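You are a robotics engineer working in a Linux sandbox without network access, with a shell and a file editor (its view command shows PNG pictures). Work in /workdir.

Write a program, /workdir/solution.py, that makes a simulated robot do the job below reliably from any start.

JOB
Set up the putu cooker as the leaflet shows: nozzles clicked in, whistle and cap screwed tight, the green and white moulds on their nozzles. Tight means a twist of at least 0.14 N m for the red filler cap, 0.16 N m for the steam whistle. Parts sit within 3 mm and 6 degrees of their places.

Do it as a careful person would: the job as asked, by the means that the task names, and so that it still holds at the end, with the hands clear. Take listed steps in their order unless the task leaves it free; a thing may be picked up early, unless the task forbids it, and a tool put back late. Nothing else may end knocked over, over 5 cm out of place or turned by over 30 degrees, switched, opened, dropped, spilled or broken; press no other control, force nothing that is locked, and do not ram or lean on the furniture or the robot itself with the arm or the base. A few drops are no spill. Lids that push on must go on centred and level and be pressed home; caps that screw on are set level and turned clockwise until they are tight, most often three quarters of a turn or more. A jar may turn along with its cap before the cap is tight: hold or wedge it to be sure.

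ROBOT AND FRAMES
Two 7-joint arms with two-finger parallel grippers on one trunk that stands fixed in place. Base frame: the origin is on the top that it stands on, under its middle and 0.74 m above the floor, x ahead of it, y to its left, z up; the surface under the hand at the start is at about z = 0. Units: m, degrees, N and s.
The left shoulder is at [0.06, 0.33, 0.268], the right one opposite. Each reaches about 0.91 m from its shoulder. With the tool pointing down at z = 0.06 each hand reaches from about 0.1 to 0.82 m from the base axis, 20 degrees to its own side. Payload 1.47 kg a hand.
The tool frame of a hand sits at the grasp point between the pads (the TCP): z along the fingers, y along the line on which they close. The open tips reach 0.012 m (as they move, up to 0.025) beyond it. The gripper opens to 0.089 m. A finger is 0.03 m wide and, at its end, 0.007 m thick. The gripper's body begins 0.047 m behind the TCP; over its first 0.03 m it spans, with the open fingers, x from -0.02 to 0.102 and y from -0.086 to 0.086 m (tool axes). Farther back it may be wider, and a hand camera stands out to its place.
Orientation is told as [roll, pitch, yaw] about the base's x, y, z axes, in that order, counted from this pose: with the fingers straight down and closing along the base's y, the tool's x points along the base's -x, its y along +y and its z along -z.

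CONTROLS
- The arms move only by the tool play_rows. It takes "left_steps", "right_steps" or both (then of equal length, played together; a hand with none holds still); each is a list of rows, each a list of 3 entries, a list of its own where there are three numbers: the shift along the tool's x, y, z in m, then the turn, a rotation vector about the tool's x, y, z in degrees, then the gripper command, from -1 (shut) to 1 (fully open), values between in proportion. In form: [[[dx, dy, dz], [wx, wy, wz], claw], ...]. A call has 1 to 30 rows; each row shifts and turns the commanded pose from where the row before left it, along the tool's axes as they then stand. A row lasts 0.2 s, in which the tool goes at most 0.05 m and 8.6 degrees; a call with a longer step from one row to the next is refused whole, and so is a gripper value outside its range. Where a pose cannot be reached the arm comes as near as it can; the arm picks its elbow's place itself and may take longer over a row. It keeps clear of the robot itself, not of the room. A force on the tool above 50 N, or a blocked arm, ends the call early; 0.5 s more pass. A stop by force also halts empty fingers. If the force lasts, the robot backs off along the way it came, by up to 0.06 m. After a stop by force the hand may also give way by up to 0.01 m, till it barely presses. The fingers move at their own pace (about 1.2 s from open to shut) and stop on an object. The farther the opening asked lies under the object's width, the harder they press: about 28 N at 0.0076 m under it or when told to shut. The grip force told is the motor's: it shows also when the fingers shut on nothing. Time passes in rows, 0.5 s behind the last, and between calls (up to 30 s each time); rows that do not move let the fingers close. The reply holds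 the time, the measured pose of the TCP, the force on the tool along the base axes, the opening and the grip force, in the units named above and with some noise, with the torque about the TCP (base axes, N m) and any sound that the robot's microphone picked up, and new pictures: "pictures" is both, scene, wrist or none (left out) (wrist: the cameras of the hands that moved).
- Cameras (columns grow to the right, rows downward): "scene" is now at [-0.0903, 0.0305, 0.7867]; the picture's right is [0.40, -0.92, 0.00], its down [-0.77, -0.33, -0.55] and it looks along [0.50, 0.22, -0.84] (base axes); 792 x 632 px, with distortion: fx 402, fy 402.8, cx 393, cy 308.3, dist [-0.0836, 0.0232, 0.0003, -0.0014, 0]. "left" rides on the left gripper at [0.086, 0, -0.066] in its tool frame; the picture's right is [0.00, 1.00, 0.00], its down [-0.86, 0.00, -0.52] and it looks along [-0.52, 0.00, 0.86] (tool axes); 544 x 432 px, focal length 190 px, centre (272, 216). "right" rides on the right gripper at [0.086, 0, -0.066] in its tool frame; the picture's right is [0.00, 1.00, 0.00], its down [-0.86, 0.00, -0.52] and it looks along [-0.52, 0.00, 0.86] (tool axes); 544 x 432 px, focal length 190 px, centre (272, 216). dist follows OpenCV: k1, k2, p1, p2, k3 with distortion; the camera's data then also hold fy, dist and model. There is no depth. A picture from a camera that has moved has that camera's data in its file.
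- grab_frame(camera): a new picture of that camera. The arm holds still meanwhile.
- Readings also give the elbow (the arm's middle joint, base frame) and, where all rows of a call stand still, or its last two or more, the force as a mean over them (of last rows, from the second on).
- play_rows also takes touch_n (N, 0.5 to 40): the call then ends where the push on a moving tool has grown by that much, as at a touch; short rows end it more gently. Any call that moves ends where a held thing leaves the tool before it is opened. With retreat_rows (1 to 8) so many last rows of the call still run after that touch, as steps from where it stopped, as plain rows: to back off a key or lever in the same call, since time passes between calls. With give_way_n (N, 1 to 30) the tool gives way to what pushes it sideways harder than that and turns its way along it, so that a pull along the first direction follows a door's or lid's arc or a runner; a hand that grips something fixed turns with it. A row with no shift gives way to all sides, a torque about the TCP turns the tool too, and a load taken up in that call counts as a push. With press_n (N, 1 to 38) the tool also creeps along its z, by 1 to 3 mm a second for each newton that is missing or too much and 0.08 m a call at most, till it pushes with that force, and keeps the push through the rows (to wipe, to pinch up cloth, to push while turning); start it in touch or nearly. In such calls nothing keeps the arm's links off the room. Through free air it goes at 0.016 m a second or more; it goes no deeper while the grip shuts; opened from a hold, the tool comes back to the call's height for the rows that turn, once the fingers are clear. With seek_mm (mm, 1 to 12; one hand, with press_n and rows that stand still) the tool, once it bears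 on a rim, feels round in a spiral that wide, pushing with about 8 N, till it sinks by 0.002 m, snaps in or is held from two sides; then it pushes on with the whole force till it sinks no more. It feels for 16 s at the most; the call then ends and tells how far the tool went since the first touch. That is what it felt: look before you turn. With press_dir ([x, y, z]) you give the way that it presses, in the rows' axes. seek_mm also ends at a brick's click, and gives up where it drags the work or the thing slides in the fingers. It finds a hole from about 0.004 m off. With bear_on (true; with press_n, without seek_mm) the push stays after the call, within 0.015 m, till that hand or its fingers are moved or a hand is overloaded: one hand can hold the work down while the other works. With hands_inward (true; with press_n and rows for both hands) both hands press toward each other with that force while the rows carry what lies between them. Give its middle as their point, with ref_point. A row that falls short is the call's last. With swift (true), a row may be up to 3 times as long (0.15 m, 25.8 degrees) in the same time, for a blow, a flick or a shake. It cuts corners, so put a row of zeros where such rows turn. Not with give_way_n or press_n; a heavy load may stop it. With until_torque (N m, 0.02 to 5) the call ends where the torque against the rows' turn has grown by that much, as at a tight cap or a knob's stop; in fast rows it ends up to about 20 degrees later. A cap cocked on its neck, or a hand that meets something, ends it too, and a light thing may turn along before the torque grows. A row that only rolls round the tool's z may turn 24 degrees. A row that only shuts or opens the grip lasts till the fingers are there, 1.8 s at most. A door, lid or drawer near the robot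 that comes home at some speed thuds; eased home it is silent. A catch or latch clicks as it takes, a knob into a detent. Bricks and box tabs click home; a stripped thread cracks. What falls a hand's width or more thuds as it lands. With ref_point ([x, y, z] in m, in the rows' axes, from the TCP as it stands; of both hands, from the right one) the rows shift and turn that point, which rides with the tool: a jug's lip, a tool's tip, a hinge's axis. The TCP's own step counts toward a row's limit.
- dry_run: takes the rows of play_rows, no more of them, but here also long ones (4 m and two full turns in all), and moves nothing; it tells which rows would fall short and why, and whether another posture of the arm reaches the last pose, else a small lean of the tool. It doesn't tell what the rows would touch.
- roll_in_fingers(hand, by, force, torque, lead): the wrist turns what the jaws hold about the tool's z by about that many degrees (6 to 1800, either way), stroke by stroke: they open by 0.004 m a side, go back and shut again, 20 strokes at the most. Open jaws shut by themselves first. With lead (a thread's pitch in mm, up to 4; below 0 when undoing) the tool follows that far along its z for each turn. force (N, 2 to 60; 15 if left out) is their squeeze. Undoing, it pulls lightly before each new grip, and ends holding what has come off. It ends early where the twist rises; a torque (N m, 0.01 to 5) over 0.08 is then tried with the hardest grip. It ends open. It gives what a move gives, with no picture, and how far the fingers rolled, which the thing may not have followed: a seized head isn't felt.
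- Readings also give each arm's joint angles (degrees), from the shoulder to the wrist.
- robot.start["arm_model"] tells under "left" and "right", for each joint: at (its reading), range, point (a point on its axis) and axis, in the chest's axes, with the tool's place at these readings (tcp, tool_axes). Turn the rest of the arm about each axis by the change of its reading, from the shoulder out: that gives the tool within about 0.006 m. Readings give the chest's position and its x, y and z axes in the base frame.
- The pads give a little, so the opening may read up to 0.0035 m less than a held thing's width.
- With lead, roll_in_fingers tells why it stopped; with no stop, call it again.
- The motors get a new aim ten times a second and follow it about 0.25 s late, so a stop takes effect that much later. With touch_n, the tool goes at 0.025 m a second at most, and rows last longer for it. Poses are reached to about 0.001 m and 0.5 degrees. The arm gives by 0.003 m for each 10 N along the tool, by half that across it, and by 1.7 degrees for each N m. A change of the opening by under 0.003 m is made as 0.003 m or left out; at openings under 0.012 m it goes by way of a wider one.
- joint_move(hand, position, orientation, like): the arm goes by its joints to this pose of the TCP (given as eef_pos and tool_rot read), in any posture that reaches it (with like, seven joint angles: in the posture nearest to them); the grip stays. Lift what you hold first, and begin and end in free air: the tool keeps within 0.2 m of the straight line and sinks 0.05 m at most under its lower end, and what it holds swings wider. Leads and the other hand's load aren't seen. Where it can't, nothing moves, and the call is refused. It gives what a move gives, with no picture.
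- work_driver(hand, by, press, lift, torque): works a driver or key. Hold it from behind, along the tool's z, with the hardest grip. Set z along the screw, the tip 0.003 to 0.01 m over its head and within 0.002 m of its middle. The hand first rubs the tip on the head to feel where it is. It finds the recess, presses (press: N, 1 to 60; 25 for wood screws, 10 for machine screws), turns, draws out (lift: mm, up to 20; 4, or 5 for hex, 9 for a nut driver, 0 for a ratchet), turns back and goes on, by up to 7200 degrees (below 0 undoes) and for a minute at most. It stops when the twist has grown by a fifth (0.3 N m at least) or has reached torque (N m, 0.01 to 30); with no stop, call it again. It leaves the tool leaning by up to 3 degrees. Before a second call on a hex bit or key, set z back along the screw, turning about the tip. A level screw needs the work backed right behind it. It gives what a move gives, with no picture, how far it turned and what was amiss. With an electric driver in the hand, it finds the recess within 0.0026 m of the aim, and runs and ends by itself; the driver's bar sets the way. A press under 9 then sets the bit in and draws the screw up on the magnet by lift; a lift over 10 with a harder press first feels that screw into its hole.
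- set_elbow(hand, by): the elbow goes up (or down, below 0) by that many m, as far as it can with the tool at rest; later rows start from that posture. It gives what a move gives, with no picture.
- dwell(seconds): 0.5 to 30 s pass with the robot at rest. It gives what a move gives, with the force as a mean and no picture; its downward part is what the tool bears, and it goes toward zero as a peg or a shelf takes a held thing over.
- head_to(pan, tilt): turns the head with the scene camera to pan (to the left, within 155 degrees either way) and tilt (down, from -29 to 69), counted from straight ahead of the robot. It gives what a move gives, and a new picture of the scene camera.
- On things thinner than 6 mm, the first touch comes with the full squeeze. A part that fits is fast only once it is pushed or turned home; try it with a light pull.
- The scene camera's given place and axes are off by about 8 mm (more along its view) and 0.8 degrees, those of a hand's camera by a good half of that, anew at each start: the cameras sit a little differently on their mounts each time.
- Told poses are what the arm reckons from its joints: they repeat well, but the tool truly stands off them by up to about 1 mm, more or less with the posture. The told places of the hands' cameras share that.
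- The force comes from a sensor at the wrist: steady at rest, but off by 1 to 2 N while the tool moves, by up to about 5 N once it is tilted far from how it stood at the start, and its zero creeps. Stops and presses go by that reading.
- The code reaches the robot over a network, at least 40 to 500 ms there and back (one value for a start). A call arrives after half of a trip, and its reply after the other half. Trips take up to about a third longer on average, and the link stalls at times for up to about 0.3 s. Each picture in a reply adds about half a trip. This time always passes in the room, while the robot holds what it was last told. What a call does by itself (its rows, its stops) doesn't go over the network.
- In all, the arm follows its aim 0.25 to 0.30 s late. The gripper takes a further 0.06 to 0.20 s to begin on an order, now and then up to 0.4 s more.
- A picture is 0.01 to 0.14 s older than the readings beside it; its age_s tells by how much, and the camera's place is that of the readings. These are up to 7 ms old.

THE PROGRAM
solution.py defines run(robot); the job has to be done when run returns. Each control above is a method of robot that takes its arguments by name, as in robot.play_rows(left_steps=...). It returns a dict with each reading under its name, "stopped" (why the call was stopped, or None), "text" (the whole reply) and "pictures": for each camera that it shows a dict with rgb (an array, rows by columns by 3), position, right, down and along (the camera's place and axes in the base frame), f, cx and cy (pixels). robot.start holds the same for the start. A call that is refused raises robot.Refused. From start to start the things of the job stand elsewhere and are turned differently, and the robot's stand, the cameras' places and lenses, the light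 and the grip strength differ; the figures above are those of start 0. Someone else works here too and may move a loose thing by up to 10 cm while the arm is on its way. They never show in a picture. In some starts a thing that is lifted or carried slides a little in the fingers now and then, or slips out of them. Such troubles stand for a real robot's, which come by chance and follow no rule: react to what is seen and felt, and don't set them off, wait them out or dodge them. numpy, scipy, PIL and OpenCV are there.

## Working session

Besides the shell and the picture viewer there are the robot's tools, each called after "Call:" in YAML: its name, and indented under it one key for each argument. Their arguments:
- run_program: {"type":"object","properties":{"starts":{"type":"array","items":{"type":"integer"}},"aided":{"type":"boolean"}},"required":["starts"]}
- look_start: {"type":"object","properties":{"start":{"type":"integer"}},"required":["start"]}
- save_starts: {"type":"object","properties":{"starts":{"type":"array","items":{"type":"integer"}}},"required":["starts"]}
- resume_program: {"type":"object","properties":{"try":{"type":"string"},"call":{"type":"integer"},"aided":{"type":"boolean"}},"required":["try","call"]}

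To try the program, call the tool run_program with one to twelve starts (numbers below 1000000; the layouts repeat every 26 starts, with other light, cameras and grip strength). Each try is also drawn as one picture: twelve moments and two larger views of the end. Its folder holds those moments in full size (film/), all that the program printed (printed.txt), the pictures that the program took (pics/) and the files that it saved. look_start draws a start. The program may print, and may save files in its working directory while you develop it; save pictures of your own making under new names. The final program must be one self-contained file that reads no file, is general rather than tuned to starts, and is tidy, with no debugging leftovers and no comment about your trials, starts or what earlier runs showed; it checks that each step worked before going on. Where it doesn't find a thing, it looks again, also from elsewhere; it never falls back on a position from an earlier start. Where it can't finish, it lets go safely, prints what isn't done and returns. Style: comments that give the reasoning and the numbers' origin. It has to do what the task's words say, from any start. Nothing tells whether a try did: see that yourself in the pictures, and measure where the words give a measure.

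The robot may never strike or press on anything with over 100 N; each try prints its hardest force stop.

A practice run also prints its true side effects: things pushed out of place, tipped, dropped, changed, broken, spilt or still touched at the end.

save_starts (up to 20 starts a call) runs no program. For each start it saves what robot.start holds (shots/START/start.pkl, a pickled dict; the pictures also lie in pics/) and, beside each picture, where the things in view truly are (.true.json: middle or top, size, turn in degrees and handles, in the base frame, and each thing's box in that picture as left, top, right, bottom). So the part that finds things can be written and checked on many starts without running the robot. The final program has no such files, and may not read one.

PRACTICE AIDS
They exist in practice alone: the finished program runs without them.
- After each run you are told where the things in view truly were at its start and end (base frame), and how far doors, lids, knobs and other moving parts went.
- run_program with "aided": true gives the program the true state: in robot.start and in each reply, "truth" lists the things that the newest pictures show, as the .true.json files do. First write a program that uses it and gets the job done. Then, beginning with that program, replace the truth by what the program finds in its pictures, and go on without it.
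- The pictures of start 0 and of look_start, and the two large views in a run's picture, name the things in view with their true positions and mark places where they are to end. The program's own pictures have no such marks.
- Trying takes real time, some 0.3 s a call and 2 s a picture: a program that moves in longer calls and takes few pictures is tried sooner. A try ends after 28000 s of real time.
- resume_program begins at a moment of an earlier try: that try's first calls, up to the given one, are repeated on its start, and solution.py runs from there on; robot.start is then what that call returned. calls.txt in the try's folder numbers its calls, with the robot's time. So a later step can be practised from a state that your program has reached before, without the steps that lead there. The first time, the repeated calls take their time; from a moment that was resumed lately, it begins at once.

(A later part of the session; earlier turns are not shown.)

View /workdir/m.png

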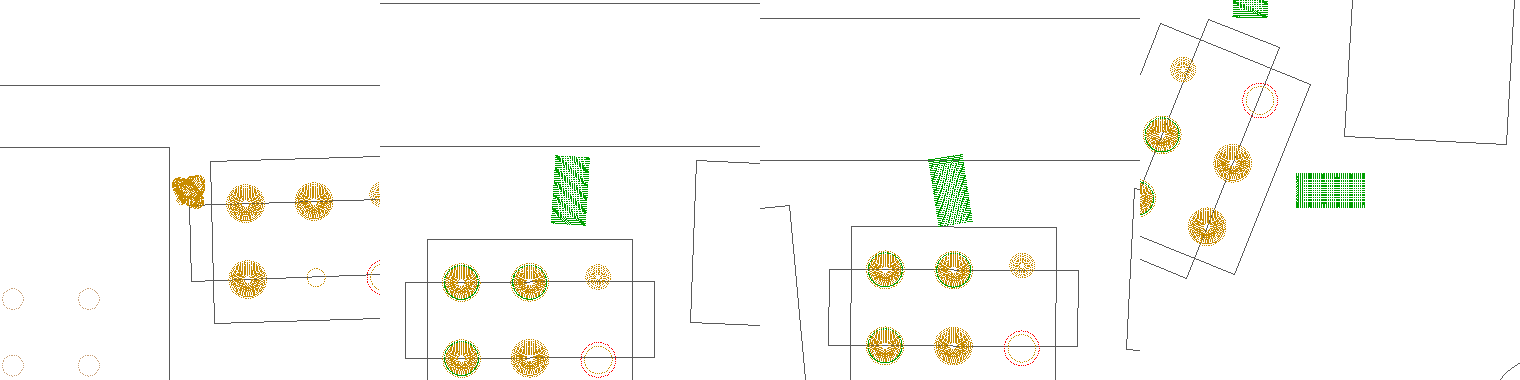

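```bash
cd /workdir && ls && wc -l src/*
```

```text
build.py
clean_ctx6.py
col.py
data
dbg.py
dev.py
e1.py
ed.py
geo1.py
geo2.py
geo3.py
inj.py
lib0.py
m.png
m1.png
m2.png
mont.py
o1.txt
o2.txt
p.py
pics
resume.py
runs
shots
sm.py
solution.py
src
start0
t1.py
t10.py
t11.py
t12.py
t13.py
t14.py
t15.py
t16.py
t17.py
t18.py
t19.py
t2.py
t20.py
t21.py
t22.py
t23.py
t24.py
t25.py
t26.py
t27.py
t28.py
t29.py
t3.py
t30.py
t31.py
t32.py
t33.py
t34.py
t4.py
t5.py
t6.py
t7.py
t8.py
t9.py
v
x1.py
x2.py
x3.py
x4.py
x5.py
   234 src/a_head.py
   361 src/b_vision.py
   161 src/c_boiler.py
   173 src/e_arm.py
   279 src/f_room.py
   170 src/g_survey.py
   313 src/h_plan.py
   462 src/i_job.py
  2153 total
```

```bash
cd /workdir && cat src/a_head.py src/e_arm.py
```

```text
"""Set up the putu cooker as its leaflet shows.

The leaflet's order is: filler cap, steam whistle, four nozzles, four moulds.
Every part is a turned body, so one method serves for all of them: match its
outline in several pictures of a hand camera, search for a grasp that the arm
can reach without touching anything, and carry it to its station on the boiler.
A part that lies so that it cannot be fitted from above is first put down in a
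better pose and taken anew.

Lengths are in m, angles in degrees and forces in N. The sizes of the parts were
measured in pictures of the calibrated hand cameras and by touch.
"""
import math
from dataclasses import dataclass, replace
from functools import lru_cache
from itertools import combinations, product

import cv2
import numpy as np
from scipy.ndimage import map_coordinates
from scipy.optimize import least_squares
from scipy.spatial import cKDTree
from scipy.spatial.transform import Rotation

# ---------------------------------------------------------------- the things

# Outlines as (radius, height over the foot), from the foot up.
PROFILES = {
    "cap": np.array([(.0183, 0), (.0183, .0163)]),
    "whistle": np.array([(.0130, 0), (.0130, .0134), (.0076, .0135), (.0076, .0570), (.0054, .0598)]),
    "nozzle": np.array([(.0040, 0), (.0042, .0130), (.0198, .0135), (.0198, .0153), (.0114, .0157),
                        (.0112, .0281), (.0052, .0376)]),
    "mould": np.array([(.0177, 0), (.0179, .0706)]),
    "stud": np.array([(.0038, 0), (.0038, .011), (.0030, .012)]),
    "socket": np.array([(.0095, 0), (.0095, .0128)]),
    "neck": np.array([(.0145, 0), (.0145, .0117)]),
    "peg": np.array([(.011, 0), (.011, .014)]),      # the wooden holders on the board
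}
# Radius of the opening in the top, or of the dough.
TOP_DISC = {"nozzle": .0022, "mould": .0134, "socket": .0056, "neck": .0113}
COLOURS = {"cap": "red", "whistle": "yellow", "nozzle": "yellow", "mould": "yellow", "stud": "yellow"}

# The boiler's frame has x towards the end with the stud and the neck, and y
# towards the stud's row, as in the leaflet's view from above.
NECK, STUD = (.072, -.042), (.072, .0452)
SOCKETS = [(-.072, .040), (0., .040), (-.072, -.040), (0., -.040)]
SOCKET_DOUGH = ["white", "green", "green", "white"]
BOILER_HALF = (.131, .085)      # with the handles
LID_HALF = (.108, .085)
LID_Z, STUD_FOOT_Z = .087, .0914
# Height of each part's foot once it is home.
SEAT_Z = {"cap": .0855, "whistle": .0914, "nozzle": .087, "mould": .103}
# The same where it would stand on the rim of its station, and where it rests over or in it,
# not yet turned or pressed home.
RIM_Z = {"cap": .0987, "whistle": .1034, "nozzle": .0998, "mould": .1246}
REST_Z = {"cap": .093, "whistle": .095, "nozzle": .092, "mould": .103}

BOARD_HALF, BOARD_Z = (.125, .145), .010
PEGS = list(product((-.040, .040), (-.085, -.015)))     # in the board's frame
TRAY_HALF, TRAY_Z, TRAY_RIM_Z = (.085, .085), .005, .014
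FURNITURE_Z = .27       # the shelves with their boxes, and the leaflet

UP = np.array([0., 0., 1.])
TOOL_DOWN = np.diag([-1., 1., -1.])     # the tool's axes at orientation [0, 0, 0]
HAND_CAMERA = np.array([.086, 0, -.066])


class Setback(Exception):
    """A step did not work out; the hand is safe, and the step may be tried again."""


# ---------------------------------------------------------------- geometry

def unit(v):
    return v / (np.linalg.norm(v, axis=-1, keepdims=True) + 1e-12)


def turn(axis, degrees):
    return Rotation.from_rotvec(np.multiply(axis, math.radians(degrees))).as_matrix()


def angle_between(a, b):
    return math.degrees(math.acos(np.clip(np.dot(a, b), -1, 1)))


def direction(tilt, azimuth):
    """The unit vector that leans by tilt from the vertical towards azimuth."""
    t, a = math.radians(tilt), math.radians(azimuth)
    return np.array([math.sin(t) * math.cos(a), math.sin(t) * math.sin(a), math.cos(t)])


def frame_about(axis):
    """Axes (as columns) whose z is the given one."""
    x = unit(np.cross([0., 1., 0.] if abs(axis[1]) < .9 else [1., 0., 0.], axis))
    return np.column_stack([x, np.cross(axis, x), axis])


def circle(radius, height, count):
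    t = np.linspace(0, 2 * np.pi, count, endpoint=False)
    return np.column_stack([radius * np.cos(t), radius * np.sin(t), np.full(count, height)])


def lattice(*axes):
    return np.stack(np.meshgrid(*axes, indexing="ij"), -1).reshape(-1, len(axes))


@dataclass(frozen=True, eq=False)
class Pose:
    """A frame: its origin, and its axes as columns."""
    p: np.ndarray
    R: np.ndarray

    def __matmul__(self, other):
        return Pose(self.apply(other.p), self.R @ other.R)

    def apply(self, points):
        return np.asarray(points) @ self.R.T + self.p

    def inverse(self):
        return Pose(-self.p @ self.R, self.R.T)

    def shifted(self, by):
        return Pose(self.p + by, self.R)

    @property
    def yaw(self):
        return math.degrees(math.atan2(self.R[1, 0], self.R[0, 0]))

    def rpy(self):
        return Rotation.from_matrix(self.R @ TOOL_DOWN).as_euler("xyz", degrees=True)


def flat_pose(x, y, yaw):
    return Pose(np.array([x, y, 0.]), turn(UP, yaw))


def level_axes(tool):
    """Level axes along the pads and across them, and the vertical, as columns."""
    jaws = unit(tool.R[:, 1] * [1, 1, 0])
    return np.column_stack([np.cross(jaws, UP), jaws, UP])


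@dataclass(frozen=True, eq=False)
class Part:
    """A turned part: the middle of its foot, and its axis from foot to top."""
    kind: str
    foot: np.ndarray
    axis: np.ndarray
    dough: str = ""

    @property
    def profile(self):
        return PROFILES[self.kind]

    @property
    def height(self):
        return self.profile[-1, 1]

    @property
    def centre(self):
        return self.foot + self.axis * self.height / 2

    @property
    def top(self):
        return self.foot + self.axis * self.height

    @property
    def tilt(self):
        return angle_between(self.axis, UP)

    @property
    def pose(self):
        return Pose(self.foot, frame_about(self.axis))

    @property
    def name(self):
        return f"{self.dough} {self.kind}".strip()

    def centred(self, centre, axis):
        return replace(self, foot=centre - axis * self.height / 2, axis=axis)

    def at_height(self, z):
        return replace(self, foot=np.append(self.foot[:2], z))

    def moved(self, pose):
        return replace(self, foot=pose.apply(self.foot), axis=pose.R @ self.axis)

    def rings(self, count=24):
        """Points round each corner of the profile: (corner, point, xyz)."""
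        return self.pose.apply([circle(r, h, count) for r, h in self.profile])

    def cloud(self, spacing=.006):
        """Points on the surface."""
        cuts = np.vstack([np.linspace(a, b, int(np.linalg.norm(b - a) / spacing) + 1, endpoint=False)
                          for a, b in zip(self.profile, self.profile[1:])] + [self.profile[-1]])
        return self.pose.apply(np.vstack([circle(r, h, max(6, int(6.6 * r / spacing))) for r, h in cuts]))

    def same(self, other):
        """Whether the other is this part, measured another time."""
        return other is not None and other.kind == self.kind and np.linalg.norm(other.centre - self.centre) < .012


def upright(kind, xy, z, dough=""):
    return Part(kind, np.array([xy[0], xy[1], z]), UP, dough)


# In the boiler's frame: what stands on the bare lid, and the parts at home in the leaflet's order.
FITTINGS = ([upright("neck", NECK, LID_Z), upright("stud", STUD, STUD_FOOT_Z)]
            + [upright("socket", xy, LID_Z) for xy in SOCKETS])
STATIONS = ([upright("cap", NECK, SEAT_Z["cap"]), upright("whistle", STUD, SEAT_Z["whistle"])]
            + [upright("nozzle", xy, SEAT_Z["nozzle"]) for xy in SOCKETS]
            + [upright("mould", xy, SEAT_Z["mould"], dough) for xy, dough in zip(SOCKETS, SOCKET_DOUGH)])


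# ---------------------------------------------------------------- the gripper's shape

def tip_depth(width):
    """How far the fingertips reach beyond the TCP at this opening.

    The fingers ride on links 0.055 long; this gives the stated 0.012 when open
    and 0.025 at the most.
    """
    return math.sqrt(.055 ** 2 - (width / 2 - .009) ** 2) - .030


def finger_blocks(width):
    """Both fingers as convex blocks of eight corners each, in the tool frame."""
    tip, pad = tip_depth(width), width / 2
    # Cuts across a finger from its tip back: (z, inner y, outer y, half width).
    cuts = [(tip, pad, pad + .007, .015), (tip - .020, pad, pad + .010, .015),
            (tip - .038, pad, pad + .020, .016), (tip - .062, pad + .010, pad + .042, .018)]
    return [np.array([(sx * half, side * y, z) for z, inner, outer, half in pair
                      for y in (inner, outer) for sx in (-1, 1)])
            for side in (-1, 1) for pair in zip(cuts, cuts[1:])]


# ---------------------------------------------------------------- the arms

class Chain:
    """An arm's kinematics from robot.start["arm_model"], for many postures at once."""

    def __init__(self, start, hand):
        model = start["arm_model"][hand]
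        chest = Pose(np.array(start["chest position"]), np.array(start["chest axes"]).T)
        self.rest = np.array(model["at"])
        self.low, self.high = np.array(model["range"]).T
        self.points = chest.apply(model["point"])
        self.axes = unit(np.array(model["axis"]) @ chest.R.T)
        self.tool = chest @ Pose(np.array(model["tcp"]), Rotation.from_matrix(np.transpose(model["tool_axes"])).as_matrix())
        self.shoulder = self.points[0]

    def forward(self, joints):
        """For rows of joint angles: the TCP, the tool's axes, and each joint's point and axis."""
        R, shift = np.tile(np.eye(3), (len(joints), 1, 1)), np.zeros((len(joints), 3))
        points, axes = [], []
        for point, axis, angle in zip(self.points, self.axes, np.radians(joints - self.rest).T):
            points.append(R @ point + shift)
            axes.append(R @ axis)
            R = R @ Rotation.from_rotvec(np.outer(angle, axis)).as_matrix()
            shift = points[-1] - R @ point
        return R @ self.tool.p + shift, R @ self.tool.R, np.stack(points, 1), np.stack(axes, 1)

    def pose(self, joints):
        p, R = self.forward(joints[None])[:2]
        return Pose(p[0], R[0])

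    def raised(self, joints, height):
        """The tool down, about 0.3 out and at this height (0.25 to 0.37); turned as these joints are."""
        bend = (.37 - height) * 180
        if abs(joints[4]) > 120 and joints[5] < 0:
            return np.array([joints[0], -35, joints[2], 128 + bend / 2, joints[4], -80 + bend / 2, joints[6]])
        return np.array([joints[0], -35, 0, 124 + bend, 0, 91 - bend, joints[6]])

    def seeds(self, p, R, flipped):
        """Postures from which to solve for rows of tool poses.

        Within 0.23 of its shoulder the arm can point the tool down only with the forearm rolled
        over. That roll ends at 175 degrees, so the elbow then swings aside a little.
        """
        wrist = p - .25 * R[:, :, 2] - self.shoulder
        joints = np.tile([-48., -28, 33, 159, -158, -46, 0] if flipped else [0., -35, 0, 124, 0, 91, 0], (len(p), 1))
        joints[:, 0] += np.degrees(np.arctan2(wrist[:, 1], wrist[:, 0])) * self.axes[0, 2]
        now = self.forward(joints)[1]
        roll = np.arctan2((R[:, :, 0] * now[:, :, 1]).sum(1), (R[:, :, 0] * now[:, :, 0]).sum(1))
        joints[:, 6] = np.degrees(roll) * np.sign(self.axes[6] @ self.tool.R[:, 2])
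        return joints

    def solve(self, p, R, seeds):
        """Joint angles for rows of tool poses, near the seeds and with their third joint; NaN where there are none.

        Damped Newton steps; a turn of 1 rad counts as 0.25 m. The angles keep 3 degrees from
        their stops, so that the arm can still make small corrections.
        """
        joints, R = np.array(np.broadcast_to(seeds, (len(p), 7))), np.broadcast_to(R, (len(p), 3, 3))
        free, left = [0, 1, 3, 4, 5, 6], np.flatnonzero(np.isfinite(joints[:, 0]))
        for _ in range(40):
            if not len(left):
                break
            tcp, now, points, axes = self.forward(joints[left])
            twist = Rotation.from_matrix(R[left] @ now.transpose(0, 2, 1)).as_rotvec()
            error = np.hstack([p[left] - tcp, .25 * twist])
            rates = np.concatenate([np.cross(axes, tcp[:, None] - points), .25 * axes], 2)[:, free]
            step = np.degrees(np.linalg.solve(rates @ rates.transpose(0, 2, 1) + 1e-4 * np.eye(6),
                                              rates @ error[..., None])[..., 0])
            joints[np.ix_(left, free)] += step * np.minimum(1, 20 / (np.abs(step).max(1, keepdims=True) + 1e-9))
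            left = left[np.linalg.norm(error, axis=1) > 2e-4]
        joints[left] = np.nan
        joints[:, [0, 6]] = (joints[:, [0, 6]] + 180) % 360 - 180
        joints[~((joints > self.low + 3) & (joints < self.high - 3)).all(1)] = np.nan
        return joints

    def follow(self, joints, p, R):
        """The same for the ends of short straight moves from these postures; NaN where a joint would jump."""
        ends = self.solve(p, R, joints)
        ends[~(np.abs(ends - joints) < 60).all(-1)] = np.nan
        return ends


def grip_command(width):
    return float(np.clip(width / .0445 - 1, -1, 1))


class Arm:
    """One arm with its gripper and camera.

    Rows count from the commanded pose, which the readings don't give, so it is kept here as aim.
    """

    def __init__(self, robot, hand):
        self.robot, self.hand = robot, hand
        self.chain = Chain(robot.start, hand)
        self.mount, self.calibrated = np.zeros(6), False
        self.held = None        # the part between the fingers, in the tool frame
        self.heard = ""         # the sounds since this was last cleared
        self.note(robot.start)
        self.aim, self.opening = self.pose, self.width

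    def note(self, reply):
        def reading(name):
            return np.array(reply[f"{self.hand}_{name}"], float)

        turned = Rotation.from_euler("xyz", reading("tool_rot"), degrees=True).as_matrix()
        self.pose = Pose(reading("eef_pos"), turned @ TOOL_DOWN)
        self.joints, self.force = reading("joint angles"), reading("ft_force")
        self.width = float(reading("gripper_width"))
        self.stopped = reply.get("stopped") or ("out of reach" if "out of reach" in reply.get("text", "") else None)
        self.heard += str(reply.get("heard", ""))

    def rows(self, target, step, swing=8.):
        """Rows from the aim straight to target, each at most step long and swing degrees."""
        twist = Rotation.from_matrix(self.aim.R.T @ target.R).as_rotvec(degrees=True)
        way = target.p - self.aim.p
        count = max(1, math.ceil(np.linalg.norm(way) / step), math.ceil(np.linalg.norm(twist) / swing))
        axes = [self.aim.R @ Rotation.from_rotvec(twist * k / count, degrees=True).as_matrix() for k in range(count)]
        return [[(way @ R / count).tolist(), (twist / count).tolist(), grip_command(self.opening)] for R in axes]

    def line(self, target, step=.025, **options):
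        """Go straight to target. False if the move was stopped on its way."""
        rows = self.rows(target, step)
        for first in range(0, len(rows), 30):
            self.note(self.robot.play_rows(**{f"{self.hand}_steps": rows[first:first + 30]}, **options))
            if self.stopped:
                self.aim = self.pose
                # With an empty hand, that only means that the fingers have come off what they touched.
                return not self.held and "left the tool" in self.stopped and self.line(target, step, **options)
        self.aim = target
        return True

    def shift(self, by, step=.025, **options):
        return self.line(self.aim.shifted(by), step, **options)

    def grip(self, opening):
        """Open or shut the fingers; the row lasts till they are there."""
        self.opening = opening
        self.line(self.aim)

    def swing(self, joints, halvings=3):
        """Go by the joints to this posture. False if the move was stopped on its way.

        With a part in the hand the robot may refuse a long swing, and yet take it in halves.
        An eighth of a swing is as good as straight.
        """
        target = self.chain.pose(joints)
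        try:
            self.note(self.robot.joint_move(hand=self.hand, position=target.p.tolist(),
                                            orientation=target.rpy().tolist(), like=joints.tolist()))
        except self.robot.Refused:
            if not halvings:
                return self.line(target)
            return all(self.swing(leg, halvings - 1) for leg in ((self.joints + joints) / 2, joints))
        self.aim = self.pose if self.stopped else target
        return not self.stopped

    def roll(self, **options):
        """Turn what is between the fingers about the tool's z: how far, and whether the twist rose to its limit."""
        reply = self.robot.roll_in_fingers(hand=self.hand, **options)
        self.note(reply)
        self.aim, self.opening = self.pose, self.width
        return reply.get("fingers rolled", 0), "torque asked for" in (self.stopped or "")

    def settle(self):
        """Give the fingers the time they take to shut, if what they held is gone."""
        self.note(self.robot.dwell(seconds=1.5))

    def view(self):
        picture = self.robot.grab_frame(camera=self.hand)["pictures"][self.hand]
        return View(picture, self.mount, self.pose, self.width)
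```

```bash
cd /workdir && cat src/f_room.py src/g_survey.py
```

```text
# ---------------------------------------------------------------- keeping clear

def box_distance(offsets, half):
    """Signed distance from a box with these half sizes, for offsets from its middle."""
    beyond = np.abs(offsets) - half
    return np.linalg.norm(np.maximum(beyond, 0), axis=-1) + np.minimum(beyond.max(-1), 0)


@dataclass(frozen=True, eq=False)
class Block:
    """A box that stands on the top, grown by a radius."""
    base: Pose
    half: tuple
    height: float
    radius: float = 0.

    def distance(self, points):
        return box_distance((points - self.base.p) @ self.base.R, [*self.half, self.height]) - self.radius

    def corners(self):
        return self.base.apply(lattice(*[[-h, h] for h in self.half], [0, self.height]))

    def rim(self):
        """Points along its upper edges, which could cut into the side of a finger."""
        ends = np.array([(-1, -1), (1, -1), (1, 1), (-1, 1), (-1, -1)]) * self.half
        xy = np.vstack([np.linspace(a, b, 30, endpoint=False) for a, b in zip(ends, ends[1:])])
        return self.base.apply(np.column_stack([xy, np.full(len(xy), self.height)]))


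def hand_boxes(width, held=None):
    """The hand as boxes (low corner, high corner) in the tool frame; it is symmetric in y."""
    knuckle = width / 2 + .042
    boxes = [(block.min(0), block.max(0)) for block in finger_blocks(width)[3:]]
    boxes += [((-.020, -knuckle, -.085), (.022, knuckle, -.047)),      # palm
              ((-.040, -.050, -.170), (.040, .050, -.077)),            # motor
              ((.020, -.032, -.130), (.104, .032, -.047))]             # camera
    if held:
        boxes.append((held.cloud().min(0), held.cloud().max(0)))
    return np.array(boxes)


def hand_distance(boxes, points):
    """The least distance of each row of points (tool frame) from the hand."""
    folded = points.astype(np.float32)
    folded[..., 1] = np.abs(folded[..., 1])
    return np.min([box_distance(folded - (low + high) / 2, (high - low) / 2).min(-1)
                   for low, high in boxes.astype(np.float32)], axis=0)


class Room:
    """What is known to stand on the top."""

    def __init__(self, shoulders):
        # The arms' columns and the head's pole, as they measure in the pictures.
        self.robot = [Block(flat_pose(*s[:2], 0), (0, 0), .28, .065) for s in shoulders]
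        self.robot.append(Block(flat_pose(-.03, 0, 0), (.03, 0), .85, .06))
        # By dry runs, the robot itself keeps the middle of a finger up to 0.082 from a column's axis.
        self.guards = [Block(flat_pose(*s[:2], 0), (0, 0), .04, .082) for s in shoulders]
        self.parked = []        # the room that it keeps round the parked arm
        self.boiler = self.board = self.tray = None     # their poses
        self.back = None        # the x at which the shelves and the leaflet begin
        self.loose = []
        self.fitted = []        # parts on the boiler, in its frame
        self.doubt, self.dice = 0., np.random.default_rng(0)    # to vary the plans after a setback

    def forget(self, part):
        self.loose = [other for other in self.loose if not other.same(part)]

    def on_boiler(self):
        return [part.moved(self.boiler) for part in FITTINGS + self.fitted] if self.boiler else []

    def pegs(self):
        return [upright("peg", xy, BOARD_Z).moved(self.board) for xy in PEGS] if self.board else []

    def supports(self):
        """The flat things that a part may lie on."""
        sizes = ((self.boiler, LID_HALF, LID_Z), (self.board, BOARD_HALF, BOARD_Z), (self.tray, TRAY_HALF, TRAY_Z))
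        return [Block(*size) for size in sizes if size[0]]

    def blocks(self):
        blocks = self.robot + self.parked + self.supports()
        if self.boiler:
            blocks.append(Block(self.boiler, (BOILER_HALF[0], .04), LID_Z - .012))      # the handles
        if self.back:
            blocks.append(Block(flat_pose(self.back + 1, 0, 0), (1, 2), FURNITURE_Z))
            blocks.append(Block(flat_pose(self.back + 1.15, 0, 0), (1, 2), FURNITURE_Z + .1))   # the wall
        return blocks

    def cloud(self, without=None):
        parts = [part for part in self.loose + self.pegs() + self.on_boiler() if not part.same(without)]
        rims = self.supports() + ([Block(self.tray, TRAY_HALF, TRAY_RIM_Z)] if self.tray else [])
        return np.vstack([np.empty((0, 3))] + [part.cloud() for part in parts] + [block.rim() for block in rims])

    def ground(self, xy):
        """The height of the surface at this place."""
        return max([b.height for b in self.supports() if b.distance(np.array([xy[0], xy[1], 0])) < 0] + [0.])

    def hidden(self, view, point, kind, without=None):
        """The pixels of a view that tell nothing about a part of this kind at this point.

        That is what stands before it, and what has its colour, since no edge shows against that.
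        """
        way = view.camera.p - point
        masks = [part for part in self.loose + self.pegs() + self.on_boiler() if not part.same(without)
                 and (COLOURS.get(part.kind) == COLOURS[kind] or (part.centre - point) @ way > 0)]
        sight = point + np.outer(np.linspace(.2, 1, 20), way)
        walls = [Block(block.base, (.05, .05), block.height) for block in self.robot] + self.supports()
        return view.cover(masks, [wall.corners() for wall in walls
                                  if wall.height > point[2] + .02 and wall.distance(sight).min() < .02])

    def clearance(self, p, R, width, held=None, without=None):
        """The gap between the hand and everything else, for rows of tool poses; 0.03 at the most."""
        boxes = hand_boxes(width, held)
        corners = np.vstack([lattice(*box.T) for box in boxes])
        corners = np.vstack([corners, corners * [1, -1, 1]])
        points = p[:, None] + corners @ R.transpose(0, 2, 1)
        gap = np.minimum(points[..., 2].min(1), .03)
        for block in self.blocks():
            gap = np.minimum(gap, block.distance(points).min(1))
        for guard in self.guards:
            gap = np.minimum(gap, guard.distance(p[:, None] + (corners * [0, 1, 1]) @ R.transpose(0, 2, 1)).min(1))
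        cloud, free = self.cloud(without), np.flatnonzero(gap > 0)
        for first in range(0, len(free), 40):
            rows = free[first:first + 40]
            span = points[rows].reshape(-1, 3)
            near = cloud[((cloud > span.min(0) - .03) & (cloud < span.max(0) + .03)).all(1)]
            if len(near):
                gap[rows] = np.minimum(gap[rows], hand_distance(boxes, (near - p[rows, None]) @ R[rows]))
        return gap

    def arm_clearance(self, chain, joints):
        """The same for the forearm and the wrist, taken as balls 0.06 in radius."""
        tcp, R, points, _ = chain.forward(joints)
        balls = np.stack([points[:, 3], (points[:, 3] + points[:, 5]) / 2, points[:, 5], points[:, 6],
                          tcp - .2 * R[:, :, 2]], 1)
        return np.min([balls[..., 2]] + [block.distance(balls) for block in self.blocks()], axis=(0, 2)) - .06

    def reach(self, chain, p, R, flipped, ways=()):
        """Joint angles for rows of tool poses, from which the tool can also go straight by each of the ways.

        NaN where the arm can't do that or has no room.
        """
        joints = chain.solve(p, R, chain.seeds(p, R, flipped))
        for ends in [joints] + [chain.follow(joints, p + way, R) for way in ways]:
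            found = np.isfinite(ends[:, 0])
            if found.any():
                found[found] = self.arm_clearance(chain, ends[found]) > .005
            joints[~found] = np.nan
        return joints


# ---------------------------------------------------------------- getting about

def between(start, end, step):
    """Postures from start (left out) to end, no joint turning by more than step from one to the next."""
    return np.linspace(start, end, 1 + max(1, math.ceil(np.max(np.abs(end - start) / step))))[1:]


def spare_room(room, arm, postures):
    """What is left of the gap round the hand and the arm in these postures, beyond a margin of 25 mm."""
    p, R = arm.chain.forward(postures)[:2]
    return np.minimum(room.clearance(p, R, arm.width, arm.held) - .025, room.arm_clearance(arm.chain, postures))


def widens(spare):
    """For each point of a path, whether it has the margin or at least as much room as any point before it."""
    return spare >= np.minimum(np.maximum.accumulate(spare) - .002, 0)


def exits(room, arm, joints):
    """Straight ways from a posture into free air: (cost, shift, posture at the end), the cheapest first.

    They run up, back along the tool, or up at a slant. Staying in the posture counts as one of them.
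    """
    pose = arm.chain.pose(joints)
    directions = np.array([UP, -pose.R[:, 2]] + [direction(50, azimuth) for azimuth in range(0, 360, 45)])
    lengths, path = np.arange(0, .201, .01), [np.tile(joints, (len(directions), 1))]
    for length in lengths[1:]:
        path.append(arm.chain.follow(path[-1], pose.p + length * directions, pose.R))
    found = []
    for way, postures in zip(directions, np.stack(path, 1)):
        spare = spare_room(room, arm, postures[np.isfinite(postures[:, 0])])
        found += [(lengths[k] + .2 * (1 - way[2]), lengths[k] * way, postures[k]) for k in (2, 4, 7, 10, 14, 20)
                  if k < len(spare) and spare[k] >= 0 and widens(spare[:k]).all()]
    return [(0, 0 * UP, joints)] + sorted(found, key=lambda entry: entry[0])[:14]


def route(room, arm, start, goal, height, cramped=False):
    """The postures by which to swing from start to goal with the margin to spare, or None.

    It may rise to a height, if one is given. Between cramped ends it is enough that the gap
    widens from either end till it has that margin.
    """
    over_start, over_goal = arm.chain.raised(start, height), arm.chain.raised(goal, height)
    for stops in [[]] + [[over_start], [over_goal], [over_start, over_goal]] * (height > 0):
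        stops = [start, *stops, goal]
        spare = spare_room(room, arm, np.vstack([start] + [between(a, b, 4) for a, b in zip(stops, stops[1:])]))
        if (widens(spare) | widens(spare[::-1])[::-1] if cramped else spare >= 0).all():
            # In short legs the robot's own path can't stray far from the checked one.
            return np.vstack([between(a, b, [60, 30, 60, 30, 45, 40, 120]) for a, b in zip(stops, stops[1:])])
    return None


def plan_travel(room, arm, joints):
    """The way to a posture: a straight shift out, the postures to swing by, and whether a straight way in follows.

    A part is carried as low as can be, so that it doesn't fall far if it should slip.
    """
    legs = route(room, arm, arm.joints, joints, 0 if arm.held else .37)
    if legs is not None:
        return 0 * UP, legs, False
    ends = sorted(product(exits(room, arm, arm.joints), exits(room, arm, joints)), key=lambda two: two[0][0] + two[1][0])
    manners = [(0, False), (.26, False)] * bool(arm.held) + [(.37, False), (.37, True)]
    for manner, ((_, out, start), (_, back, goal)) in product(manners, ends):
        legs = route(room, arm, start, goal, *manner)
        if legs is not None:
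            return out, legs, back.any()
    raise Setback("there is no free way for the arm")


def travel(room, arm, joints):
    """Bring the arm to a posture without touching anything."""
    (out, legs, way_in), target = plan_travel(room, arm, joints), arm.chain.pose(joints)
    arrived = (not out.any() or arm.shift(out)) and all(arm.swing(leg) for leg in legs)
    if not (arrived and (not way_in or arm.line(target))):
        raise Setback(f"the arm was stopped on its way: {arm.stopped}")
    if np.linalg.norm(arm.pose.p - target.p) > .004:
        arm.aim = arm.pose
        raise Setback("the arm fell short")


def park(room, arm):
    """Turn an arm out to its own side, with the tool 0.44 out and 0.37 high.

    Its upper arm then stands upright, and the robot keeps the other arm about 0.13 from that.
    """
    rest = np.array([math.copysign(100, arm.chain.shoulder[1]) * arm.chain.axes[0, 2], -7, 0, 104, 0, 83, 0])
    room.parked = []
    if np.abs(arm.joints - rest).max() > 3:
        travel(room, arm, rest)
    room.parked = [Block(flat_pose(*arm.chain.shoulder[:2], 0), (0, 0), .6, .13)]


def outlooks(room, arm, point, distance, count, slant, face):
    """Postures in which the hand camera sees a point, from sides as different as can be.

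    The ray to the point leans by slant from the tool's z; at 22 it passes above the fingers. The
    tool points down if it can; it leans for a point close to the shoulder or far from it, or to
    see an upright face whose normal is given.
    """
    outward = unit((point - arm.chain.shoulder if face is None else face) * [1, 1, 0])
    choices = lattice(np.arange(0, 360, 15), [0, 15, 30, -15, -30], [1, 1.25, 1.6])
    R = np.array([turn(np.cross(UP, outward), lean) @ turn(UP, yaw) @ TOOL_DOWN for yaw, lean, _ in choices])
    rays = R @ direction(slant, 180)
    p = point - rays * distance * choices[:, 2:] - R @ HAND_CAMERA
    joints = room.reach(arm.chain, p, R, flipped=False)
    cost = np.abs(choices[:, 1]) / 40 + choices[:, 2] - 1 + np.abs(joints[:, 6]) / 3000
    cost += room.doubt * room.dice.random(len(cost)) / 2 + (0 if face is None else 5 * rays @ face)
    cost[~(room.clearance(p, R, arm.width, arm.held) > .029) | np.isnan(cost) | (rays[:, 2] > -.55)] = np.inf
    chosen = []
    while len(chosen) < count and np.isfinite(cost).any():
        chosen.append(cost.argmin())
        cost = cost + 2 * np.exp(-np.linalg.norm(R[:, :, 0] - R[chosen[-1], :, 0], axis=1) / .7)
        cost[chosen[-1]] = np.inf
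    return sorted(joints[chosen], key=lambda posture: posture[6] * (1 if arm.joints[6] < 0 else -1))


def look(room, arm, point, distance, count, slant=22, face=None):
    """Views of a point from up to count sides."""
    views = []
    for posture in outlooks(room, arm, point, distance, count, slant, face):
        try:
            travel(room, arm, posture)
        except Setback:
            continue
        views.append(arm.view())
    return views


# ---------------------------------------------------------------- finding the board and the parts

def flattened(views, images, xs, ys, z):
    """The mean of the views' images on the level z, and how many views show each cell."""
    seen = [view.rectified(image, xs, ys, z) for view, image in zip(views, images)]
    count = sum(known.astype(np.float32) for _, known in seen)
    return sum(values * known for values, known in seen) / np.maximum(count, 1), count


def find_board(views, centre, reach, yaws):
    """The pose of the wooden rectangle with no wood round it, or None."""
    xs, ys = grid_about(centre, reach + .2)
    wood, _ = flattened(views, [view.wood for view in views], xs, ys, BOARD_Z)
    inner = np.round(np.multiply(BOARD_HALF, 2 / CELL)).astype(int)[::-1] | 1
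    outer, best = inner + 20, (.45, None)
    for yaw in yaws:
        # Resample so that the board's axes run along the rows and columns.
        R, middle = turn(UP, yaw)[:2, :2], (np.array(wood.shape) - 1) / 2
        warp = np.column_stack([R[::-1, ::-1], (middle - R @ middle)[::-1]])
        turned = cv2.warpAffine(wood, warp, wood.shape[::-1], flags=cv2.INTER_LINEAR | cv2.WARP_INVERSE_MAP)
        within, around = (cv2.boxFilter(turned, -1, tuple(size), normalize=False) for size in (inner, outer))
        score = within / inner.prod() - (around - within) / (outer.prod() - inner.prod())
        cell = np.unravel_index(score.argmax(), score.shape)
        if score[cell] > best[0]:
            best = score[cell], flat_pose(*([xs[0], ys[0]] + (R @ (cell - middle) + middle) * CELL), yaw)
    if best[1] is None:
        return None

    def paleness(board):
        """The pegs are paler than the board, and stand on one half of it."""
        rims = board.apply(np.vstack([circle(.008, PROFILES["peg"][-1, 1] + BOARD_Z, 12) + [*xy, 0] for xy in PEGS]))
        return sum((sample(view.grey, view.project(rims)) * view.shows(rims)).sum()
                   / max(view.shows(rims).sum(), 1) for view in views)

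    return max(best[1], best[1] @ flat_pose(0, 0, 180), key=paleness)


def find_back(views, board):
    """The x at which the shelves begin, or None.

    Laid flat, wood that stands higher shows farther from the camera, so the nearest wood behind
    the board is the foot of a shelf.
    """
    xs, ys = grid_about(board.p + [.35, -.1, 0], (.2, .4))
    wood, _ = flattened(views, [view.wood for view in views], xs, ys, 0)
    off_board = Block(board, BOARD_HALF, BOARD_Z).distance(lattice(xs, ys, [0])).reshape(wood.shape) > .025
    solid = cv2.erode(((wood > .45) & off_board).astype(np.uint8), np.ones((5, 5), np.uint8))
    rows = np.flatnonzero(solid.any(1))
    # The erosion takes off two cells, and the shadow under a shelf up to five.
    return xs[rows[0]] - 7 * CELL if len(rows) else None


def find_tray(parts):
    """The tray's pose from the moulds, which stand in it in a square 0.08 wide; None if they don't."""
    feet = np.array([part.foot[:2] for part in parts if part.kind == "mould" and part.tilt < 10]).reshape(-1, 2)
    for a, b in combinations(feet, 2):
        if abs(math.dist(a, b) - .08 * math.sqrt(2)) < .008:
            return flat_pose(*(a + b) / 2, math.degrees(math.atan2(*(b - a)[::-1])) + 45)
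    return None


def dough_at(part, views, hidden):
    """The colour of the dough that the views show at the mould's top; "" if they show none there."""
    disc = part.pose.apply(np.vstack([circle(r, part.height, 12) for r in (.003, .006, .009)]))
    votes = {"": .4}
    for view, mask in zip(views, hidden):
        if unit(view.camera.p - part.top) @ part.axis > .35 and view.shows(disc, mask).all():
            uv = view.project(disc)
            green = sample(view.green, uv)
            # White dough is about as bright as the top; the mould's open foot is dark or yellow.
            white = ramp(sample(view.grey, uv) / np.median(view.grey), .6, .9) * (1 - sample(view.brass, uv)) * (1 - green)
            for name, share in (("green", green.mean()), ("white", white.mean())):
                votes[name] = max(votes.get(name, 0), share)
    return max(votes, key=votes.get)


def finished(room, part, views, hidden):
    """A fitted part set exactly upright if it nearly is, with its dough; and its support.

    A part that would float or be sunk into what it lies on has no support.
    """
    score = support(part, views, hidden)[0]
    if part.kind == "mould":
        ends = [part, part.centred(part.centre, -part.axis)]
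        ends = [replace(end, dough=dough_at(end, views, hidden)) for end in ends]
        part = max(ends, key=lambda end: (bool(end.dough), end.axis[2] > .5))
        part = replace(part, dough=part.dough or ends[0].dough)
    if part.tilt < 10:
        level = fit_part(part.centred(part.centre, UP), views, hidden, (3, 2), slack=(.02,) * 3 + (0,) * 3)
        level_score = support(level, views, hidden)[0]
        if level_score > score - .08:
            part, score = level, level_score
    points = part.rings(8)
    gap = np.min([points[..., 2]] + [block.distance(points) for block in room.supports()])
    return part, score if -.008 < gap < .02 else 0.


def refit(room, part, views):
    """A known part, fitted anew; its support and the number of views that show its place."""
    hidden = [room.hidden(view, part.centre, part.kind, part) for view in views]
    count = support(part, views, hidden)[1]
    if count < 2:
        return part, 0., count
    fit, score = finished(room, fit_part(part, views, hidden), views, hidden)
    return replace(fit, dough=fit.dough or part.dough), score, count


def colour_spots(room, views, centre, reach):
    """Places at which all views show a part's colour that no known part explains: (score, point, colour)."""
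    xs, ys = (values[::2] for values in grid_about(centre, reach))
    known = [part for part in room.loose + room.pegs() + room.on_boiler() if part.kind not in ("socket", "neck")]
    free = [1 - view.cover(known) for view in views]
    ground = np.zeros(len(xs) * len(ys))
    for block in room.supports():
        ground[block.distance(lattice(xs, ys, [0])) < 0] = block.height
    spots = []
    for colour, height in product(("red", "yellow"), (.010, .020, .032)):
        points = np.column_stack([lattice(xs, ys), ground + height])
        total = count = 0
        for view, unexplained in zip(views, free):
            image = view.red if colour == "red" else np.maximum(view.brass, view.bamboo)
            shown = view.shows(points, 1 - unexplained)
            total, count = total + sample(image, view.project(points)) * shown, count + shown
        score = np.where((count >= 2) & (points[:, 0] < room.back + .02), total / np.maximum(count + .3, 1), 0)
        score = cv2.blur(score.reshape(len(xs), len(ys)).astype(np.float32), (3, 3))
        peak = ((score >= grown(score, 3)) & (score > .5)).ravel()
        spots += [(value, point, colour) for value, point in zip(score.ravel()[peak], points[peak])]
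    return sorted(spots, key=lambda spot: -spot[0])


def identify(room, views, point, colour):
    """The part that best explains a spot of colour, and its support."""
    views = sorted((v for v in views if v.shows(point[None])[0]), key=lambda v: -v.scale(point))[:4]
    ground, best = room.ground(point), (None, 0.)
    for kind in (kind for kind in SEAT_Z if COLOURS[kind] == colour):
        hidden = [room.hidden(view, point, kind) for view in views]
        levels = ground + np.arange(.014 if kind == "mould" else .004, .043, .003)
        part, _ = match_part(kind, views, hidden, point, .024 if kind == "mould" else .018, levels)
        best = max(best, finished(room, part, views, hidden), key=lambda entry: entry[1])
    return best


def notice(room, views, centre, reach):
    """Bring the list of loose parts up to date within reach of a place. Returns those seen there now."""
    def refit_all(least):
        seen = []
        for part in [p for p in room.loose if (np.abs(p.centre - centre)[:2] < reach).all()]:
            fit, score, count = refit(room, part, views)
            if count >= 2:
                room.loose.remove(part)
            if score > least:
                room.loose.append(fit)
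                seen.append(fit)
        return seen

    refit_all(.55)
    tried = []
    for _ in range(16):
        spots = [spot for spot in colour_spots(room, views, centre, reach)
                 if all(np.linalg.norm((spot[1] - point)[:2]) > .015 for point in tried)]
        if not spots:
            break
        tried.append(spots[0][1])
        part, score = identify(room, views, *spots[0][1:])
        if score > .35 and all(np.linalg.norm(part.centre - other.centre) > .015 for other in room.loose):
            room.loose.append(part)
    # Parts that hide each other fit better now that all of them are known.
    return refit_all(.45)
```

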